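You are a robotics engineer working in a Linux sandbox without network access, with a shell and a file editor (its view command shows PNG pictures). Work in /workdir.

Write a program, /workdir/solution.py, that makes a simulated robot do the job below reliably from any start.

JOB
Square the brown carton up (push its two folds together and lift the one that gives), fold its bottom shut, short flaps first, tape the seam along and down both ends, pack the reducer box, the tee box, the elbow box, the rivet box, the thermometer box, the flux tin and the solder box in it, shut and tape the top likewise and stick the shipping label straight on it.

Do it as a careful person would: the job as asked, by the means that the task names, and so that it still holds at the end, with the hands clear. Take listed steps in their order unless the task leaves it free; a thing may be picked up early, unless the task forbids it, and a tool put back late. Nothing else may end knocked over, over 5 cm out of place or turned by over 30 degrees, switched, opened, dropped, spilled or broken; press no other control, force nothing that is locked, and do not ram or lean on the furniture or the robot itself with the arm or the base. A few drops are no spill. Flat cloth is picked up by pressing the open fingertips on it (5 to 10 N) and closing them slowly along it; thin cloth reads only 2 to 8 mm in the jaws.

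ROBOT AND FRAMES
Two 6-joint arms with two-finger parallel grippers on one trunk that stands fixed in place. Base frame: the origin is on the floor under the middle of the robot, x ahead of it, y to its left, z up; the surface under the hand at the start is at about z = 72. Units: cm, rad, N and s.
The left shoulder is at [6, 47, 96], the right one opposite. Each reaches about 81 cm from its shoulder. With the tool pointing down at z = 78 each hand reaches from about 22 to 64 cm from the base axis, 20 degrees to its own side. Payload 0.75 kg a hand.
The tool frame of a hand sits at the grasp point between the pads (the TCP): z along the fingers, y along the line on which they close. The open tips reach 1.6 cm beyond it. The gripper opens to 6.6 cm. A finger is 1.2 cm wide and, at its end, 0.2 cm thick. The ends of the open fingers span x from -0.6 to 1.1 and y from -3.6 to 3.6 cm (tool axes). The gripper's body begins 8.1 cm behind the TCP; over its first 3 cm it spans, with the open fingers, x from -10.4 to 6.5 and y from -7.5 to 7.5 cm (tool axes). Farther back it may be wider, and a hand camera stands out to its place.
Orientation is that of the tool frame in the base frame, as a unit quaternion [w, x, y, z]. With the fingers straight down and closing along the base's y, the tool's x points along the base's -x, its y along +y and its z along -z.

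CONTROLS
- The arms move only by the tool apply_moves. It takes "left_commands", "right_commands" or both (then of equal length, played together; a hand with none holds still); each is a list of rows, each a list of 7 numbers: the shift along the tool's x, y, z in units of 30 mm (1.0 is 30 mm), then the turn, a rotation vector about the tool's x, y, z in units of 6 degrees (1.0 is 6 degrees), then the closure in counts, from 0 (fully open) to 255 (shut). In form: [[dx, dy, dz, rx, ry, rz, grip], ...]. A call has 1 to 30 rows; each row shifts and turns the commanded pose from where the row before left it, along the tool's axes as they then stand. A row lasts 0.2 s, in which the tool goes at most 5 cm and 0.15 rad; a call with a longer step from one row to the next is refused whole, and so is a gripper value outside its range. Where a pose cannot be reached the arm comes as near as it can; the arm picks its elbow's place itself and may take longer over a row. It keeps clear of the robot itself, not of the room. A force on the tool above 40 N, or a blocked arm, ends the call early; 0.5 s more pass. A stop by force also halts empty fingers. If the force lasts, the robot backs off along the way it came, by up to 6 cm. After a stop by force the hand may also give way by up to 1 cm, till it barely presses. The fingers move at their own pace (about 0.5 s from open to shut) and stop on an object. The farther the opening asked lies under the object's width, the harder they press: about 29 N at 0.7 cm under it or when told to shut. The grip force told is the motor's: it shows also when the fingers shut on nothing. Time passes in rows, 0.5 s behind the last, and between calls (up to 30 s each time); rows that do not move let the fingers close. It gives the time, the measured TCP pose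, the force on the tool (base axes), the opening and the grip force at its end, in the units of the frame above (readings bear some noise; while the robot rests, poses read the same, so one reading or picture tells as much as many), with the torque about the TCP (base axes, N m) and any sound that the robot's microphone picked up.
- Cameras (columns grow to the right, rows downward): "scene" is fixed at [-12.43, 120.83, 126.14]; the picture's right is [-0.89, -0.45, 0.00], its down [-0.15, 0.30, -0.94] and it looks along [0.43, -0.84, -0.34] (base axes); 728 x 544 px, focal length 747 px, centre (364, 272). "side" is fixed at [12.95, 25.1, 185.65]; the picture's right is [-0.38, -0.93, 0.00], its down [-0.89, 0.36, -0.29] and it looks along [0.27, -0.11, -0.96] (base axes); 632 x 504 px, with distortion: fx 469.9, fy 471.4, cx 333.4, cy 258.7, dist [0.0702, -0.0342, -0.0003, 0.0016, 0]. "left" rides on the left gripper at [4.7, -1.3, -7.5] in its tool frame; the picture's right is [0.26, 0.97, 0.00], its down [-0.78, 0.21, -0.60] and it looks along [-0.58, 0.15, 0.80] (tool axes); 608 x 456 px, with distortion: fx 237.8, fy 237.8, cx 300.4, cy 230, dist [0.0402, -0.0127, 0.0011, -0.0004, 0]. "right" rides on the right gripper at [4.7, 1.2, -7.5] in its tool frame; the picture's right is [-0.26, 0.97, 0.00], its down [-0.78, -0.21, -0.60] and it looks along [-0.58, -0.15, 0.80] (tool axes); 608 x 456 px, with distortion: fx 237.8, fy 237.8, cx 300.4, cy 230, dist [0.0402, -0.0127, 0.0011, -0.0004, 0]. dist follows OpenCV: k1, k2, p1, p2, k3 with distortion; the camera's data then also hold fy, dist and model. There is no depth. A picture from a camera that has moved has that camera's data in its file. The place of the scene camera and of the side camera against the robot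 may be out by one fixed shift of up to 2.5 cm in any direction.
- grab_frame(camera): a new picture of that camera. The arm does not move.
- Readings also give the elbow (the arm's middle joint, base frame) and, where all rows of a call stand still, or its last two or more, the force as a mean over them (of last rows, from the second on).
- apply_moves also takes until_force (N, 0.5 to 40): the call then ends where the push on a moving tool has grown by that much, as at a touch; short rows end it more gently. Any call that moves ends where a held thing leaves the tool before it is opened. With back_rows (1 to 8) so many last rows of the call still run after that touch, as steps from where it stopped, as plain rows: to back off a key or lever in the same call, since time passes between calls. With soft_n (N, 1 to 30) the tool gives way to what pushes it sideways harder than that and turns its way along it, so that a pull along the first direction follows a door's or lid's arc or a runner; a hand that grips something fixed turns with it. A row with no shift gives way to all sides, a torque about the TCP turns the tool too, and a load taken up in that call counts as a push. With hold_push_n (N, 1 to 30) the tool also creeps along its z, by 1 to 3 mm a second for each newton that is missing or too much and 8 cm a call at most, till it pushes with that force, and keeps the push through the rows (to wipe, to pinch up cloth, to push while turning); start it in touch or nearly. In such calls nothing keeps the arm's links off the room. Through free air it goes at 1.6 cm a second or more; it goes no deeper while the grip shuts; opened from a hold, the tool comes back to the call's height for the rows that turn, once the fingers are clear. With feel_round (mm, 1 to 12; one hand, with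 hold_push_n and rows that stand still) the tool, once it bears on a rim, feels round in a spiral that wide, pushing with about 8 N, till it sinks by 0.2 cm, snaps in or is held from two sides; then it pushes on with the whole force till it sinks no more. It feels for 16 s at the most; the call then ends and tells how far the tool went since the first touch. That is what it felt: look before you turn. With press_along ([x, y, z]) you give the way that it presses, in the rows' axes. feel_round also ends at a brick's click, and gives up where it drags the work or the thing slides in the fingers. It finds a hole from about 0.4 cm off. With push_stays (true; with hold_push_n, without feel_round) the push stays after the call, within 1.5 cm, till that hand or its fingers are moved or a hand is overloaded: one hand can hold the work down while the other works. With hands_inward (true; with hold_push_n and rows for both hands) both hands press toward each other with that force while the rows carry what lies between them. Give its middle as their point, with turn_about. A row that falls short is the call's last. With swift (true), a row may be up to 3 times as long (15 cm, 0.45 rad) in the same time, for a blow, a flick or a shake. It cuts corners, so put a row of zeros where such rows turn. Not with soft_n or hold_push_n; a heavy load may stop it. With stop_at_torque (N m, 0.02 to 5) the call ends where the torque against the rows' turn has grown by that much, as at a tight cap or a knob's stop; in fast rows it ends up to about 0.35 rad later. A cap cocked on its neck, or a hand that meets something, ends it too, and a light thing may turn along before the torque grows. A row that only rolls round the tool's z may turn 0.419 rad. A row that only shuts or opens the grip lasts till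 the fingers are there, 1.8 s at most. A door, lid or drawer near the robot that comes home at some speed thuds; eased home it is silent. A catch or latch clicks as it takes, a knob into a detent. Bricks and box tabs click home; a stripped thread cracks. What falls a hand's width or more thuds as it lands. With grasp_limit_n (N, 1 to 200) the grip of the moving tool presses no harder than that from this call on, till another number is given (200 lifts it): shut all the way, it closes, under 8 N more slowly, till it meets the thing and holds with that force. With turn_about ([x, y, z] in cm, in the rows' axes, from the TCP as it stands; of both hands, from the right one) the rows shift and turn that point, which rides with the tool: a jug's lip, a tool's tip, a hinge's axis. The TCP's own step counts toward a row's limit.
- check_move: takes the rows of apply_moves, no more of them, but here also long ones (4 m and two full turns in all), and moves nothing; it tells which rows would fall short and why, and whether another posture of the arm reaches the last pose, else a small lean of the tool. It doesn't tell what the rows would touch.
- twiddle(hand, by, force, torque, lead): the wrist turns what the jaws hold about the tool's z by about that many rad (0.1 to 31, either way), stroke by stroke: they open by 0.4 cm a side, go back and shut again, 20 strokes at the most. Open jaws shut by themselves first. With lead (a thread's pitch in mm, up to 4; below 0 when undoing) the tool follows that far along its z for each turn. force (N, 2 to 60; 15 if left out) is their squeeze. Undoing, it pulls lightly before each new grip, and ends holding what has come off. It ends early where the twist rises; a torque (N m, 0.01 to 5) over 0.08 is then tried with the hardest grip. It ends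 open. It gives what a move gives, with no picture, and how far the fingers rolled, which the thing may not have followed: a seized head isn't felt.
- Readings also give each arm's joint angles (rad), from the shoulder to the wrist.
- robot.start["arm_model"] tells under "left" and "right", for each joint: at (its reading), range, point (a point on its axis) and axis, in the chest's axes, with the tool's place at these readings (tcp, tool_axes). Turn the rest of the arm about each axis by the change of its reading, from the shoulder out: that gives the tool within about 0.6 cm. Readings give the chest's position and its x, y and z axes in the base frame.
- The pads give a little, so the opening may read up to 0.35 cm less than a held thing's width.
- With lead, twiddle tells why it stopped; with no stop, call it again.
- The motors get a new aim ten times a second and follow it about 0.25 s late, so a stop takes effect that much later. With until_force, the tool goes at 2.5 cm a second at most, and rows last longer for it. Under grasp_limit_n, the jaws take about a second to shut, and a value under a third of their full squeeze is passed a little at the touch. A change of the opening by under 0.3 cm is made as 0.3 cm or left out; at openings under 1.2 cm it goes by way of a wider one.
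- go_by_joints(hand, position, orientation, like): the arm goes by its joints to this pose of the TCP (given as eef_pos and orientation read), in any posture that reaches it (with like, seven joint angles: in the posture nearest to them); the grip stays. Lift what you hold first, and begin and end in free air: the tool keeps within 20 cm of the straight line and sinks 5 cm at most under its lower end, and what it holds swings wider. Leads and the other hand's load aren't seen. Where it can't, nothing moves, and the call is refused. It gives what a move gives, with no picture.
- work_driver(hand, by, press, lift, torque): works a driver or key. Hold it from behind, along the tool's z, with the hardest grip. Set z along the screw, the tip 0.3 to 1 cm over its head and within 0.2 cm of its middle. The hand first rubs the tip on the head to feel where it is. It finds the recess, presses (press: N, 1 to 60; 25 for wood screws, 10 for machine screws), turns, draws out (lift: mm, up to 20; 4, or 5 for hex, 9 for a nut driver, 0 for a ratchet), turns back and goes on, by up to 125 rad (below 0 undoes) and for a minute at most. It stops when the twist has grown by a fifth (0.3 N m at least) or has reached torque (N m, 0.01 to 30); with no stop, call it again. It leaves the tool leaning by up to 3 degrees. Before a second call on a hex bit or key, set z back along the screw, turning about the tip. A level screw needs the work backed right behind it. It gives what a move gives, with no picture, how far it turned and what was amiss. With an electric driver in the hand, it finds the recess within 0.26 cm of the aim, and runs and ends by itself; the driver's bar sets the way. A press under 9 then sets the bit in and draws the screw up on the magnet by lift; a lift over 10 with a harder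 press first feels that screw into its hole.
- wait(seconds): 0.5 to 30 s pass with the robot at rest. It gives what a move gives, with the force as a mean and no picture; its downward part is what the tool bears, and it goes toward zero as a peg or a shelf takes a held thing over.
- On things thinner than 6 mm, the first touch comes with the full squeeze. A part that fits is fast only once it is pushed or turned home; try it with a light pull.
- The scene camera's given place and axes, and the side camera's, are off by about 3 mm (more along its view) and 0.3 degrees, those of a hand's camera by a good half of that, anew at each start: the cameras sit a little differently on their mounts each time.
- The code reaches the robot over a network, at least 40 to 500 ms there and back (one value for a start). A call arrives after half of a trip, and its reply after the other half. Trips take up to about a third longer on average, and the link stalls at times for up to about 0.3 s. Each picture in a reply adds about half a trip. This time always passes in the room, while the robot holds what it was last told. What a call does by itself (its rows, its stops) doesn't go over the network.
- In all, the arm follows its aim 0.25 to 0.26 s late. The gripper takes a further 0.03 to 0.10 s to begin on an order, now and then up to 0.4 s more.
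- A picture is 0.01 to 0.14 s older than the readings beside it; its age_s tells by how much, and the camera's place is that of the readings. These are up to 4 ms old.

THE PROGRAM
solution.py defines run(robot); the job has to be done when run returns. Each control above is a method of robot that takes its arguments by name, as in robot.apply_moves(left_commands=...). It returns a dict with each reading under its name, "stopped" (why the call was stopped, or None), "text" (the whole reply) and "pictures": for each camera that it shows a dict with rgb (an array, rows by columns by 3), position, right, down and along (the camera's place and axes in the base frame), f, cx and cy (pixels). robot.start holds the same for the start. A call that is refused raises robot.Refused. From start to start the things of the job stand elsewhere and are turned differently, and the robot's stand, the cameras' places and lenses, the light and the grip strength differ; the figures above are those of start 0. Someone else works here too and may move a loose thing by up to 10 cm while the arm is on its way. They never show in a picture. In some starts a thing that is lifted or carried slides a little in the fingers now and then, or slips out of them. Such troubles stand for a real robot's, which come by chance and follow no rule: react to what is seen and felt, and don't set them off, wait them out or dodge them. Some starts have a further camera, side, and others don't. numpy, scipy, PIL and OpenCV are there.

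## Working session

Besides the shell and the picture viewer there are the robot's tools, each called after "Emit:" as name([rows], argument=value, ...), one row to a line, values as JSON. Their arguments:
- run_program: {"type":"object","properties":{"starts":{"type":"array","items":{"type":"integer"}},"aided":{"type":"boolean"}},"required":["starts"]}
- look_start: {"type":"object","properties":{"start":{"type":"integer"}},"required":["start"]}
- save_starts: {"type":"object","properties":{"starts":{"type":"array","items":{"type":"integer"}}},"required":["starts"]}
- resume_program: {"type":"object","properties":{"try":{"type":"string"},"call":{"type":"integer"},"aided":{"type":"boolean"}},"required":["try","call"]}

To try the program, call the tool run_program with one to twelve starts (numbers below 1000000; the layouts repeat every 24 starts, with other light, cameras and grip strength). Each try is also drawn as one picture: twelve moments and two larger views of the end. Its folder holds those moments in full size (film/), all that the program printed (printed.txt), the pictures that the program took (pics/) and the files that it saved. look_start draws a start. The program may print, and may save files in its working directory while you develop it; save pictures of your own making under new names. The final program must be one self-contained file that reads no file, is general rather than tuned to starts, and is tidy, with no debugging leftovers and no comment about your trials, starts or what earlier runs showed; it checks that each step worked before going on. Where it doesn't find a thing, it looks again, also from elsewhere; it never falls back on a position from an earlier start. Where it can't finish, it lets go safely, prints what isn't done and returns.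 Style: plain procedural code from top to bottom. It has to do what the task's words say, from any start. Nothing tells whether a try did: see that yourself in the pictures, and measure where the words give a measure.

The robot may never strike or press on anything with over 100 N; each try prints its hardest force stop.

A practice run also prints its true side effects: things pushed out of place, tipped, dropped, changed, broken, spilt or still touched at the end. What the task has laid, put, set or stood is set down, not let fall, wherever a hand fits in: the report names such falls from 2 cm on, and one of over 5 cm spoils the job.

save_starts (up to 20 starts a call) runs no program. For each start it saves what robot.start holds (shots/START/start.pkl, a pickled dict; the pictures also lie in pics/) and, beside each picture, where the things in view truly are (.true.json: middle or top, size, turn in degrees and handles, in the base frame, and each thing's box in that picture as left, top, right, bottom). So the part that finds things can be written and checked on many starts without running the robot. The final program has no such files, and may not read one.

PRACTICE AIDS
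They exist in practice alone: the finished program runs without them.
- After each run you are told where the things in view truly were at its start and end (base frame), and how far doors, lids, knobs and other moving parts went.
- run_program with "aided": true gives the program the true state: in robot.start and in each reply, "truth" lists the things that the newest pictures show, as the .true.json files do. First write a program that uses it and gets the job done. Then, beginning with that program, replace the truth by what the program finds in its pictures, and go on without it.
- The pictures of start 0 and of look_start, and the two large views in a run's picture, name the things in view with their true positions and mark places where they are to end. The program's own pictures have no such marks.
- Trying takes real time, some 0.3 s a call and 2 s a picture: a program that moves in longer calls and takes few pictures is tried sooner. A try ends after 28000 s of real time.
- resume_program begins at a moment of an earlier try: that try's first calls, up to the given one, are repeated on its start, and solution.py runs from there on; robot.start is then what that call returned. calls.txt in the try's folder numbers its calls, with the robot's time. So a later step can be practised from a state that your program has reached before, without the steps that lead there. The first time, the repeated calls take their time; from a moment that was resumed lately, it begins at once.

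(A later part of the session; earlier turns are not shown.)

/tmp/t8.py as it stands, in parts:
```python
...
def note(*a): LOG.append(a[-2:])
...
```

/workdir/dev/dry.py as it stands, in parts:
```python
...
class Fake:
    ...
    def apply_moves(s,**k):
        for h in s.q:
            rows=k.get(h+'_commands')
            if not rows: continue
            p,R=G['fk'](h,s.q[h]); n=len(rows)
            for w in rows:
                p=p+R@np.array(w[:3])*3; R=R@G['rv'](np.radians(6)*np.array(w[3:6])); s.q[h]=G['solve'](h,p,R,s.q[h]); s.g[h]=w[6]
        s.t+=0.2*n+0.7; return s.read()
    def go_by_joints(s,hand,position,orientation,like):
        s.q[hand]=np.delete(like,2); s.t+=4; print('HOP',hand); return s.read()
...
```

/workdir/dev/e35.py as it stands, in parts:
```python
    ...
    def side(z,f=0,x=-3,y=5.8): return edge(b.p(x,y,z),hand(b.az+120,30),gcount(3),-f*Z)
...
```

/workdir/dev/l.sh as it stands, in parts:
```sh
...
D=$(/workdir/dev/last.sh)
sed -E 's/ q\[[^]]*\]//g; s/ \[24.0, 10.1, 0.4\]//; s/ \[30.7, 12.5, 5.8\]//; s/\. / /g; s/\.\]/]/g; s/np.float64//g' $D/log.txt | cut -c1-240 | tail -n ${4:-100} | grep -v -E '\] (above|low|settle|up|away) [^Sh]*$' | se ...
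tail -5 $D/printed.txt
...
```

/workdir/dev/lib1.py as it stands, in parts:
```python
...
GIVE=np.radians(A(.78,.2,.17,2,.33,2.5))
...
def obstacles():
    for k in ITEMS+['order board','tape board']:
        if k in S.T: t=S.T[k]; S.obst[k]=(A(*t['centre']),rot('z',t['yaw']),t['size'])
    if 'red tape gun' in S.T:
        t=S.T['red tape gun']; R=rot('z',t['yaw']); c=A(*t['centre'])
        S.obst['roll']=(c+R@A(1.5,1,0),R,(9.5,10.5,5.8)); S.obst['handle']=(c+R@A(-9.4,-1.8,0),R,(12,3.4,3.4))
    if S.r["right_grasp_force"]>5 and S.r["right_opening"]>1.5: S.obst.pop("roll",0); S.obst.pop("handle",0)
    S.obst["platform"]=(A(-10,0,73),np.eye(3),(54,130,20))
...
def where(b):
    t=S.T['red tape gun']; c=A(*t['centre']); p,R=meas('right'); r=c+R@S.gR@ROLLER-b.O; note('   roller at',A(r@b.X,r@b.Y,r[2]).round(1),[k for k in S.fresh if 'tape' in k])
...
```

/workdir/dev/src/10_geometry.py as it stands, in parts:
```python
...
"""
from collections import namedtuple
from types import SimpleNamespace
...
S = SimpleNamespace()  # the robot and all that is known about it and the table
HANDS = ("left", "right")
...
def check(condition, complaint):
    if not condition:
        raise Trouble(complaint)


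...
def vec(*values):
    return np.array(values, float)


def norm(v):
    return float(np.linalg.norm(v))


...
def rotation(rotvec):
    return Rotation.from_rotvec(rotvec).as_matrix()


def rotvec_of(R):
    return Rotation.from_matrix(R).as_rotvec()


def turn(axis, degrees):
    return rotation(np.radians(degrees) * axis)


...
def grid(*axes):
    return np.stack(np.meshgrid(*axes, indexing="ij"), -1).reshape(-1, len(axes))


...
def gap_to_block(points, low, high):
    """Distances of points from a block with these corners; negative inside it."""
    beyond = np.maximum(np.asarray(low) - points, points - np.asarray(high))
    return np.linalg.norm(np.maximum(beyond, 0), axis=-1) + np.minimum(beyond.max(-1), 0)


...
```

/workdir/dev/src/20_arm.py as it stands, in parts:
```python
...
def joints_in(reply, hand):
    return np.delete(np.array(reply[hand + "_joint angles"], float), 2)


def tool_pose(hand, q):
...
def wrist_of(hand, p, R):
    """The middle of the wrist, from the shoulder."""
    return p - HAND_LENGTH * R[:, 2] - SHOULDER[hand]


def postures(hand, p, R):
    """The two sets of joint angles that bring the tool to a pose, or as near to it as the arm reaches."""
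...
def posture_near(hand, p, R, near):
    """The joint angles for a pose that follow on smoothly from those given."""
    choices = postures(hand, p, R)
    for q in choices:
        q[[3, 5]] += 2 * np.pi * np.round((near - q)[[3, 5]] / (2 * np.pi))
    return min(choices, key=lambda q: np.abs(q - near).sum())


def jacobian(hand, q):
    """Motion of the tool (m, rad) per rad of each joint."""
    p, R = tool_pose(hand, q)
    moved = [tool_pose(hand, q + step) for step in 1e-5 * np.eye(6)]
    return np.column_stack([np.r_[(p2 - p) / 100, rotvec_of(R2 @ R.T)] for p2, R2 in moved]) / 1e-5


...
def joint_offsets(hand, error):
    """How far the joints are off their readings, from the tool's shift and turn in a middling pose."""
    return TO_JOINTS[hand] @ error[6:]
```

```bash
cd /workdir/dev; cat > src/30_motion.py <<'E'

# ---------------------------------------------------------------- poses to aim at

Aim = namedtuple("Aim", "p R opening push", defaults=(None, np.zeros(6)))  # push: force (N) and torque (N m)
NO_FORCE = np.zeros(3)


def leaning(azimuth, tilt, roll=0):
    """The tool leaning from straight down toward an azimuth; unrolled, its camera is on the trailing side."""
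    return turn(Z, azimuth) @ turn(Y, -tilt) @ DOWNWARD @ turn(Z, roll)


def tips_at(point, R, opening=None, force=NO_FORCE):
    return Aim(point - 1.6 * R[:, 2], R, opening, np.r_[force, NO_FORCE])


def corner_at(point, R, opening=None, force=NO_FORCE):
    """Aims the fingertips' corners that lie away from the camera."""
    return tips_at(point + 0.6 * R[:, 0], R, opening, force)


def shifted(aim, shift):
    return Aim(aim.p + shift, aim.R, aim.opening)


def backed(aim, distance):
    return shifted(aim, -distance * aim.R[:, 2])


def measured(hand):
    return Aim(*tool_pose(hand, true_joints(hand)))


def aimed(hand):
    arm = S.arm[hand]
    return Aim(*tool_pose(hand, arm.q), arm.opening, arm.push)


def true_joints(hand):
    return joints_in(S.reply, hand) + joint_offsets(hand, S.errors[hand])


def opening_of(hand):
    return S.reply[hand + "_opening"]


# ---------------------------------------------------------------- keeping clear

HAND_PARTS = {hand: [((-2.5, -7.5, -10.7), (2.5, 7.5, -8.1)), ((-2.8, -3, -22), (2.8, 3, -10.5)),
                     ((-10.8, -2.4, -13.8), (-2.5, 2.4, -10.2)),
                     ((4.2, 1.25 * m - 1.2, -9.4), (6.6, 1.25 * m + 1.2, -6.8))] for hand, m in MIRROR.items()}


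def block_points(low, high):
    """Points along the edges of a block."""
    axes = [np.linspace(a, b, int((b - a) / 2) + 2) for a, b in zip(low, high)]
    points = grid(*axes)
    return points[((points == low) | (points == high)).sum(1) >= 2]


BODY_POINTS = {hand: np.vstack([block_points(*part) for part in parts]) for hand, parts in HAND_PARTS.items()}


def finger_points(opening):
    a, b, outer, s = grid([-1, 1], [-1, 1], [0, 1], [0, 1, 2, 3, 4, 5, 6, 8]).T
    stout = np.minimum(s, 6)
    return np.column_stack([a * (0.6 + 0.36 * stout), b * (opening / 2 + outer * (0.2 + 0.4 * stout)), 1.6 - s])


def hand_points(hand, opening, load=None):
    """Points on a hand and on the blocks that it carries, in the tool's axes."""
    load = S.arm[hand].load if load is None else load
    return np.vstack([finger_points(opening), BODY_POINTS[hand]] + [block_points(*part) for part in load])


def hand_blocks(hand, aim):
    wide = S.arm[hand].opening / 2
    fingers = [((-1.4, -wide - 1, -1.5), (1.4, wide + 1, 1.6)), ((-2.6, -wide - 2.4, -8), (2.6, wide + 2.4, -1.5))]
    return [(aim.p, aim.R, low, high) for low, high in HAND_PARTS[hand] + fingers + S.arm[hand].load]


def gaps(points, blocks):
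    """The distance of each point from the nearest block, given as origin, axes and two corners."""
    return np.min([gap_to_block((points - origin) @ R, low, high) for origin, R, low, high in blocks], 0)


def room(points, aims, blocks):
    """The least distance from the blocks of points that ride with the tool, at each of these poses."""
    return gaps(np.array([aim[0] + points @ aim[1].T for aim in aims]), blocks).min(1)


# ---------------------------------------------------------------- moving

Row = namedtuple("Row", "q opening push")


def adopt(hand):
    """Takes the pose in which the arm stands as the commanded one, as the robot does after a stop."""
    arm = S.arm[hand]
    arm.q, arm.sent = true_joints(hand), tool_pose(hand, joints_in(S.reply, hand))
    arm.push, arm.way, arm.bias = np.zeros((3, 6))


def as_read(hand, q):
    return np.clip(q - joint_offsets(hand, S.errors[hand]) - S.arm[hand].bias, LOWEST + 0.004, HIGHEST - 0.004)


def command(hand, row):
    """The robot's row for these joint angles, led by what friction, weight and the push take away."""
    arm = S.arm[hand]
    arm.way = np.clip(arm.way + (row.q - arm.q) / 0.002, -1, 1)
    arm.q, arm.opening, arm.push = row
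    weight = norm(wrist_of(hand, *tool_pose(hand, row.q))[:2]) / 9.5
    lead = np.radians(vec(0.12, 0.15 + 0.09 * weight, 0.47, 0.2, 0.25, 0.12) * arm.way - vec(0, 0.1 * weight, 0, 0, 0, 0))
    if row.push.any():
        lead += GIVE * (jacobian(hand, row.q).T @ row.push)
    (p0, R0), (p, R) = arm.sent, tool_pose(hand, as_read(hand, row.q + lead))
    shift, spin = (p - p0) @ R0, rotvec_of(R0.T @ R)
    shift *= 4.95 / max(norm(shift), 4.95)
    spin *= 0.149 / max(norm(spin), 0.149)
    arm.sent = p0 + R0 @ shift, R0 @ rotation(spin)
    return [*map(float, shift / 3), *map(float, np.degrees(spin) / 6), float(np.clip(255 * (1 - row.opening / OPEN), 0, 255))]


def play(rows, free=False):
    """Plays each hand's rows. Where they end in free air, the arm's error there is learnt."""
    count = max(map(len, rows.values()))
    audit(rows)  #D
    for first in range(0, count, 30):
        commands = {hand + "_commands": [command(hand, own[min(i, len(own) - 1)]) for i in range(first, min(first + 30, count))]
                    for hand, own in rows.items()}
        S.reply = S.robot.apply_moves(**commands)
        S.heard += [sound for sound in ("rip", "snap") for _ in re.findall(rf"\b{sound}\b", S.reply["text"])]
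        report(rows)  #D
        for hand in HANDS:
            if S.reply["stopped"] or (hand in rows and hand + " hand out of reach" in S.reply["text"]):
                adopt(hand)
        check(not S.reply["stopped"], S.reply["stopped"])
    for hand in rows if free else ():
        S.arm[hand].bias += np.clip(true_joints(hand) - S.arm[hand].q, -0.03, 0.03) * vec(0.6, 0.6, 0.6, 0.2, 0.6, 0.2)


def straight_rows(hand, q, start, aim, count):
    spin = rotvec_of(start.R.T @ aim.R)
    rows = []
    for share in np.arange(1, count + 1) / count:
        q = posture_near(hand, start.p + share * (aim.p - start.p), start.R @ rotation(share * spin), q)
        rows.append(Row(q, start.opening if aim.opening is None else aim.opening, start.push + share * (aim.push - start.push)))
    return rows


def rows_needed(start, aim, step, spin=0.125):
    steps = norm(aim.p - start.p) / step, norm(rotvec_of(start.R.T @ aim.R)) / spin, norm(aim.push - start.push) / 3
    return int(max(steps) + 0.999) or 1


def move(step=4.0, spin=0.125, rest=0, free=False, **ways):
    """Moves one hand or both, in step, along straight lines through their lists of aims."""
    ways = {hand: way if isinstance(way, list) else [way] for hand, way in ways.items()}
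    rows = {hand: [Row(S.arm[hand].q, S.arm[hand].opening, S.arm[hand].push)] for hand in ways}
    for i in range(max(map(len, ways.values()))):
        legs = {hand: (Aim(*tool_pose(hand, rows[hand][-1].q), *rows[hand][-1][1:]), way[min(i, len(way) - 1)])
                for hand, way in ways.items()}
        count = max(rows_needed(*leg, step, spin) for leg in legs.values())
        for hand, leg in legs.items():
            rows[hand] += straight_rows(hand, rows[hand][-1].q, *leg, count)
    play({hand: own[1:] + own[-1:] * rest for hand, own in rows.items()}, free)


def set_fingers(hand, opening):
    arm = S.arm[hand]
    play({hand: [Row(arm.q, opening, arm.push)] * 4})


def settle(*hands):
    """Brings hands in free air closer to their aims."""
    for _ in range(2):
        astray = [hand for hand in hands if norm(measured(hand).p - aimed(hand).p) > 0.2]
        for hand in astray:
            lag = S.arm[hand].q - true_joints(hand)
            S.arm[hand].way = np.where(np.abs(lag) > 0.002, np.sign(lag), S.arm[hand].way)
        if astray:
            play({hand: [Row(S.arm[hand].q, S.arm[hand].opening, S.arm[hand].push)] * 2 for hand in astray}, True)


def joint_paths(hand, aims):
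    """For both postures of the wrist: the room (rad) to joint limits and to the stretched wrist, and the path."""
    paths = []
    for q in postures(hand, aims[0].p, aims[0].R):
        path = [q]
        for start, aim in zip(aims, aims[1:]):
            path += [row.q for row in straight_rows(hand, path[-1], start, aim, rows_needed(start, aim, 5, 0.25))]
        read = np.array(path) - joint_offsets(hand, S.errors[hand])
        paths.append((min((read - LOWEST).min(), (HIGHEST - read).min(), 1.5 * np.abs(read[:, 4]).min()), np.array(path)))
    return paths


def effort(hand, q):
    """How much it takes to get to these joint angles."""
    return np.abs(q - S.arm[hand].q).sum() + 3 * (q[4] * S.arm[hand].q[4] < 0)


def posture_for(hand, aims):
    """Joint angles for the first of the aims from which the arm can follow the others."""
    margin, path = max(joint_paths(hand, aims), key=lambda choice: min(choice[0], 0.25) - 0.005 * effort(hand, choice[1][0]))
    if margin < 0.12: note("   MARGIN", hand, round(margin, 2), path[0], path.min(0), path.max(0))  #D
    return path[0]


def joint_rows(hand, start, goal):
    poses = [Aim(*tool_pose(hand, q)) for q in np.linspace(start, goal, 11)]
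    speed = max(max(norm(b.p - a.p) / 4.2, norm(rotvec_of(a.R.T @ b.R)) / 0.13) for a, b in zip(poses, poses[1:]))
    return list(np.linspace(start, goal, int(max(10 * speed, np.abs(goal - start).max() / 0.16)) + 2)[1:])


def detour(hand, q, shift):
    """Joint angles along a straight line from q."""
    start = Aim(*tool_pose(hand, q))
    return [q] + [row.q for row in straight_rows(hand, q, start, shifted(start, shift), int(norm(shift) / 4) + 1)]


def clear_route(hand, goal, opening):
    """A way out, across and in to these joint angles that keeps the hand clear of everything."""
    other = HANDS[hand == "left"]
    blocks = obstacles() + hand_blocks(other, aimed(other))
    points = hand_points(hand, max(opening, S.arm[hand].opening))
    aside = -MIRROR[hand] * Y
    shifts = [0 * Z, 6 * Z, 12 * Z, 6 * Z + 10 * aside, 19 * Z, 14 * Z + 18 * aside]
    wanted = min(3.0, room(points, [tool_pose(hand, q) for q in (S.arm[hand].q, goal)], blocks).min() - 0.2)
    best = (-np.inf,)
    for out, back in sorted(itertools.product(shifts, shifts), key=lambda pair: norm(pair[0]) + norm(pair[1])):
        leaving, coming = detour(hand, S.arm[hand].q, out), detour(hand, goal, back)[::-1]
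        between = joint_rows(hand, leaving[-1], coming[0])
        if min(np.min(np.array(leaving + coming) - LOWEST), np.min(HIGHEST - np.array(leaving + coming))) < -0.1:
            continue
        ends = room(points, [tool_pose(hand, q) for q in leaving + coming], blocks).min() - wanted
        middle = room(points, [tool_pose(hand, q) for q in between], blocks)
        share = np.linspace(0, 1, len(middle))
        score = min(ends, (middle - np.minimum(3.0, wanted + 1.0 * len(middle) * np.minimum(share, 1 - share))).min())
        if score > best[0]:
            best = (score, leaving[1:] if out.any() else [], between, coming[1:] if back.any() else [])
        if score >= 0:
            break
    if best[0] < 0: note("   ROUTE", hand, round(best[0], 1), round(wanted, 1))  #D
    check(best[0] > -3, f"the {hand} hand finds no clear way")
    return best[1:]


def flip_wrist(hand, q):
    """Goes by joints to the wrist's other posture, which rows cannot reach."""
    arm = S.arm[hand]
    read = as_read(hand, q)
    p, R = tool_pose(hand, read)
    S.reply = S.robot.go_by_joints(hand=hand, position=p.tolist(), like=np.insert(read, 2, 0).tolist(),
                                   orientation=np.roll(Rotation.from_matrix(R).as_quat(), 1).tolist())
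    arm.q, arm.sent = q, (p, R)
    report([hand])  #D
    if S.reply["stopped"]:
        adopt(hand)
    check(not S.reply["stopped"], S.reply["stopped"])


def travel(hand, *aims, goal=None):
    """Takes a hand through free air to the first aim, in a posture that also suits the later ones."""
    goal = posture_for(hand, aims) if goal is None else goal
    opening = S.arm[hand].opening if aims[0].opening is None else aims[0].opening
    leaving, between, coming = clear_route(hand, goal, opening)
    rows = [Row(q, S.arm[hand].opening, aims[0].push) for q in leaving]
    if goal[4] * S.arm[hand].q[4] < 0:
        if rows:
            play({hand: rows})
        flip_wrist(hand, between[-1])
        rows, between = [], between[-1:]
    play({hand: rows + [Row(q, opening, aims[0].push) for q in between + coming]}, True)
E
sed -i 's/^from collections import namedtuple/import itertools\nimport re\nfrom collections import namedtuple/' src/10_geometry.py; head -12 src/10_geometry.py
grep -h "heard" ../runs/059_start8/log.txt | head -3 | sed -E 's/.*(heard)/\1/'; grep -h "out of reach\|SHORT" ../runs/024_start8/log.txt | head -2 | cut -c100-
```

```text
"""Squares up a flat carton, tapes its bottom, packs it, tapes its top and labels it.

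Lengths are in cm, forces in N, joint angles in rad and all other angles in degrees.
"""
import itertools
import re
from collections import namedtuple
from types import SimpleNamespace

import cv2
import numpy as np
from scipy.spatial.transform import Rotation
heard: rip
heard: rip
heard: rip
 n: row 2 (row 2: the arm would meet the robot's body; short by 0.8 cm and 0.07 rad)
ORT n: row 2 (row 2: the arm would meet the robot's body; short by 0.8 cm and 0.017 rad)
```

```bash
cd /workdir; cat dev/e6.py | head -12; for r in 059 060 061; do echo "## $r"; sed -E 's/ q\[[^]]*\]//g; s/\. / /g; s/\.\]/]/g; s/np.float64//g' runs/${r}_start8/log.txt | grep -v "truth\|gun in hand" | cut -c1-150 | tail -62 | head -52; done
```

```text
def run(robot):
    resume(robot,'015_start8','square')
    C,ex,ey,yaw=cart()
    p,R=meas('right')
    go('press',step=1,right=(p-0.3*ex-0.3*Z,R,None,-8*Z-2*ex)); snap('scene'); state()
    p,R=S.cmd['left']
    go('leave',step=1,left=[(p-1*ex+0.5*Z,),(p-2*ex+10*Z,)]); snap('scene'); state()
    ck('pressed')
    C,ex,ey,yaw=cart()
    H=C-12.35*ex-4.7*ey+11*Z
    def P(a,r): a=np.radians(a); return H+r*(-ey*np.cos(a)+ex*np.sin(a))
    go('above',joint=True,left=at(P(-15,6.5),hand(yaw+10,72)))
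## 059
[376 747] near r p[58.7 -9.5 97.5] d[0.2 -0.1 -1.1] a1 F[1 2 -9] o2.2
   roller [-15.5  -0.2  -4 ] corr [0  0.2 0.8]
[378 750] touch r p[56.7 -7.6 98.4] d[-0.6 0.6 -1 ] a2 F[10 2 -9] o2.2 heard: rip
   roller [-11.9   0.2  -2.9] corr [0  0  0.7]
[380 752] upw r p[56.4 -7.7 99.4] d[-0.7 0.7 -1.4] a3 F[6 -1 -9] o2.3
   roller [-11.6  -0.2  -1.8] corr [0  0.2 0.9]
[381 754] upw r p[56.7 -7.4 101.3] d[-0.5 0.8 -1.2] a3 F[5 -1 -10] o2.3
   roller [-11.5   0.4   0.2] corr [ 0  -0.1  0.8]
[383 758] round r p[53.6 -6 104 ] d[-0.4 0.5 -1 ] a3 F[8 5 -7] o2.2
   roller [-10.9  -0.2   2 ] corr [0  0  0.7]
[386 761] in r p[52 -5.1 104.5] d[0.1 -0.2 -1.2] a2 F[1 1 -9] o2.2
   roller [-11.6  -0.5   1.9] corr [-0.2  0.4  1 ]
[387 763] press r p[51.1 -4.3 103.9] d[-0.1 -0.2 -1.1] a1 F[1 -1 8] o2.2 heard: rip
   roller [-11.6  -0.4   1.3] corr [-0.2  0.7  1 ]
[390 766] top r p[47.5 -1.4 104 ] d[-0.2 0.1 -1.1] a1 F[5 3 3] o2.2 heard: rip
   roller [-6.7  0.2  1.3] corr [-0.4  0.5  1 ]
[391 769] top r p[44 0.7 103.9] d[-0.5 0.2 -1.1] a2 F[4 3 2] o2.2 heard: rip
   roller [-2.4 -0.1  1.3] corr [-0.8  0.6  1 ]
CHECKPOINT half call 393
[394 774] lift l p[37.5 16.5 88.6] d[-0 0.1 -0.1] a0 F[4 -5 -3] o6.6
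[395 777] top r p[39.3 3.7 104 ] d[-0.6 0.1 -1.1] a2 F[4 3 4] o2.2 heard: rip
   roller [ 3.2 -0.2  1.4] corr [-0.9  0.7  1 ]
[396 779] top r p[34.4 7 103.9] d[-0.7 0.1 -1.2] a2 F[-2 -6 4] o2.2 heard: rip
   roller [ 9.2 -0.1  1.3] corr [-1.1  0.8  1 ]
   roller at [ 9.5 -0   1.4] ['red tape gun']
   HANDCLEAR over (0.7, 'mount', 3)
[399 782] over l p[45 6.3 87.4] d[-0.1 0 0.1] a0 F[-6 5 0] o3.0
   HANDCLEAR press (0.1, 'mount', 1)
[400 785] press l p[45.4 6.1 84.5] d[0.2 -0.1 1 ] a1 F[-2 4 33] o3.0
CHECKPOINT edge call 400
   HANDCLEAR round (0.3, 'mount', 2)
[401 790] round r p[27.4 11.7 103.4] d[0 -0.3 -1 ] a5 F[1 -6 4] o2.2 heard: rip
   roller [11.5 -0   1.1] corr [-1.3  0.9  1 ]
[402 796] round r p[18.8 17.5 97.4] d[0.2 -0.2 -0.4] a3 F[0 -7 -2] o2.2
   roller [13   0.5 -0.8] corr [-1.3  0.5  1 ]
   roller at [13.5  0.4 -0.7] ['red tape gun']
[404 799] down r p[19.5 16.9 94.8] d[1 -0.4 -0.6] a1 F[-2 2 -1] o2.3
   roller [11.1  0.3 -2.5] corr [-1.3  0.3  0.6]
[405 800] down r p[19.6 16.7 93.3] d[1.2 -0.4 -0.5] a1 F[-3 2 -1] o2.3 heard: snap
   roller [11   0.1 -4.1] corr [-1.3  0.2  0.5]
   roller at [11.7  0  -4.8] ['red tape gun']
CHECKPOINT tail call 406
[407 806] cut r p[29 10.1 99.5] d[-0.1 0.1 0.4] a4 F[-4 9 -2] o2.3
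   roller [11.9  0.5 -3.2] corr [-1.3 -0.2 -0.2]
   roller at [13.2  0.4 -3.7] ['red tape gun']
[409 810] off r p[29.3 9.7 105.1] d[-0 0 -0.9] a1 F[-1 3 -8] o2.2
[410 813] up l p[45.3 28.5 95.4] d[0.2 0.3 -0.1] a0 F[7 -2 -1] o3.0
[411 820] home r p[45.8 -35.8 94.4] d[0.2 -0.2 0.2] a2 F[-4 0 -2] o2.2
[412 821] home r p[45.6 -35.9 91.9] d[0.3 -0.3 0.2] a2 F[-6 -1 -1] o2.2
[413 826] unroll r p[39.6 -38.1 77 ] d[-0.1 0.2 0 ] a1 F[4 1 -5] o2.2
[415 828] open r p[39.4 -38.3 77 ] d[-0.3 0 0 ] a0 F[2 1 -2] o4.5
[416 830] up r p[40.2 -40.7 88.8] d[0 -0 0.1] a0 F[-1 0 -3] o4.5
## 060
   TRUE roller [ 9.8 -0.1  1.4] beta 87.0
   HANDCLEAR round (0.3, 'mount', 2)
[402 790] round r p[27.7 11.6 102.7] d[-0.2 -0 -2.1] a6 F[-1 -0 -2] o2.2 heard: rip
   roller [13.3 -0.2  0.1] corr [0 1 1]
   TRUE roller [14.1 -0.4  0.2] beta 76.0
[404 796] round r p[15 20.1 94.4] d[0 -0.1 0.1] a1 F[1 -8 -1] o2.2
   roller [14.9  0.9 -1.2] corr [0  0.3 0.4]
   TRUE roller [15.5  0.8 -1.2] beta 32.0
[406 799] f0 r p[15.7 18.8 92.5] d[0.1 -0.1 -1.1] a1 F[-1 11 -10] o2.2
   roller [13.3  0  -2.6] corr [0  0.3 0.4]
   TRUE roller [14  -0.5 -2.7] beta 31.0
[408 801] f2 r p[16.1 18.7 92.9] d[0.4 -0.2 -1.3] a1 F[-1 9 -10] o2.2
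   roller [13   0  -2.3] corr [0  0.2 0.4]
   TRUE roller [13.7 -0.1 -2.4] beta 31.0
[410 803] f4 r p[16.2 18.6 93.5] d[0.6 -0.3 -1.4] a1 F[-3 12 -9] o2.2
   roller [12.8  0.1 -1.8] corr [0  0.2 0.4]
   TRUE roller [13.6 -0.2 -2 ] beta 32.0
[412 806] f6 r p[16.7 18.5 94.3] d[1.1 -0.3 -1.2] a1 F[-3 10 -10] o2.2
   roller [12.3  0.2 -0.8] corr [0  0  0.4]
   TRUE roller [13.6 -0.2 -2 ] beta 34.0
[415 808] z-1 r p[16.9 18.4 94.4] d[1.4 -0.4 -0.2] a1 F[-3 4 -2] o2.3
   roller [11.9  0.3 -0.6] corr [ 0  -0.2  0.4]
   TRUE roller [13.7 -0.2 -1.9] beta 35.0
[417 810] z-2 r p[16.8 18.2 93.6] d[1.5 -0.3 -0.1] a1 F[-4 2 -1] o2.3
   roller [11.9  0.1 -1.4] corr [ 0  -0.3  0.4]
   TRUE roller [13.6 -0.4 -2.9] beta 35.0
[419 812] z-3 r p[16.8 18.1 92.5] d[1.5 -0.4 -0.2] a1 F[-3 2 -0] o2.3
   roller [11.8 -0  -2.5] corr [ 0  -0.3  0.4]
   TRUE roller [13.7 -0.6 -4 ] beta 35.0
CHECKPOINT tail call 421
[422 815] b36 r p[17.9 17.3 93 ] d[1.4 -0.3 -1.3] a2 F[-4 11 -10] o2.3
   roller [11.7 -0.2 -3.3] corr [ 0  -0.1  0.4]
   TRUE roller [13.7 -0.8 -4.7] beta 40.0
[424 818] b42 r p[19.3 16.6 94.4] d[1.3 -0.3 -1.2] a3 F[-3 11 -8] o2.3
   roller [11.5  0  -3.2] corr [ 0  -0.1  0.4]
   TRUE roller [13.7 -0.6 -4.5] beta 46.0
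[426 820] b48 r p[20.5 15.8 95.7] d[1.1 -0.2 -1.2] a3 F[-3 10 -10] o2.3 heard: snap
   roller [11.6 -0  -3.2] corr [ 0  -0.1  0.4]
   TRUE roller [13.9 -0.7 -4.3] beta 52.0
[428 824] off r p[28 10.4 107 ] d[0.1 -0.1 -1 ] a1 F[2 9 -7] o2.2
   roller [15.7 -0.5  4.4] corr [0  0.3 0.4]
## 061
[422 815] f8 r p[17.1 18 92.4] d[1.7 -0.5 -1.3] a2 F[-4 8 -9] o2.3
   roller [11.5 -0.2 -2.5] corr [ 0  -0.1  0.4]
   TRUE roller [13.7 -0.8 -4.3] beta 36.0
[424 818] f8 r p[17.6 18.2 94.5] d[2.2 -0.4 -1.1] a2 F[-4 4 -10] o2.3
   roller [11.2  0.2 -0.4] corr [ 0  -0.3  0.4]
   TRUE roller [13.7 -0.5 -2.6] beta 38.0
[426 820] f10 r p[17.8 17.9 93.4] d[2.5 -0.5 -0.3] a3 F[-3 -1 -1] o2.4 heard: rip
   roller [10.6  0.2 -1.2] corr [ 0  -0.4  0.4]
   TRUE roller [13.8 -1  -4 ] beta 39.0
[429 823] b36 r p[19 17 93.1] d[2.5 -0.6 -1.2] a4 F[-2 11 -9] o2.4
   roller [10.3 -0.2 -2.9] corr [ 0  -0.3  0.4]
   TRUE roller [13.8 -1.6 -5.6] beta 44.0
[431 826] b42 r p[20.2 16.3 94.5] d[2.3 -0.5 -1.2] a4 F[-1 11 -9] o2.4
   roller [10.2 -0  -2.8] corr [ 0  -0.3  0.4]
   TRUE roller [13.9 -1.1 -5.1] beta 49.0
[433 828] b48 r p[21.4 15.3 95.7] d[2.1 -0.5 -1.2] a4 F[-2 11 -8] o2.4
   roller [10.3  0  -2.9] corr [ 0  -0.3  0.4]
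   TRUE roller [14.1 -1.2 -5 ] beta 55.0
[435 832] off r p[28.1 10.2 107.2] d[0.3 -0.1 -0.9] a1 F[1 8 -7] o2.2
   roller [15.6 -0.6  4.5] corr [0  0.2 0.4]
```

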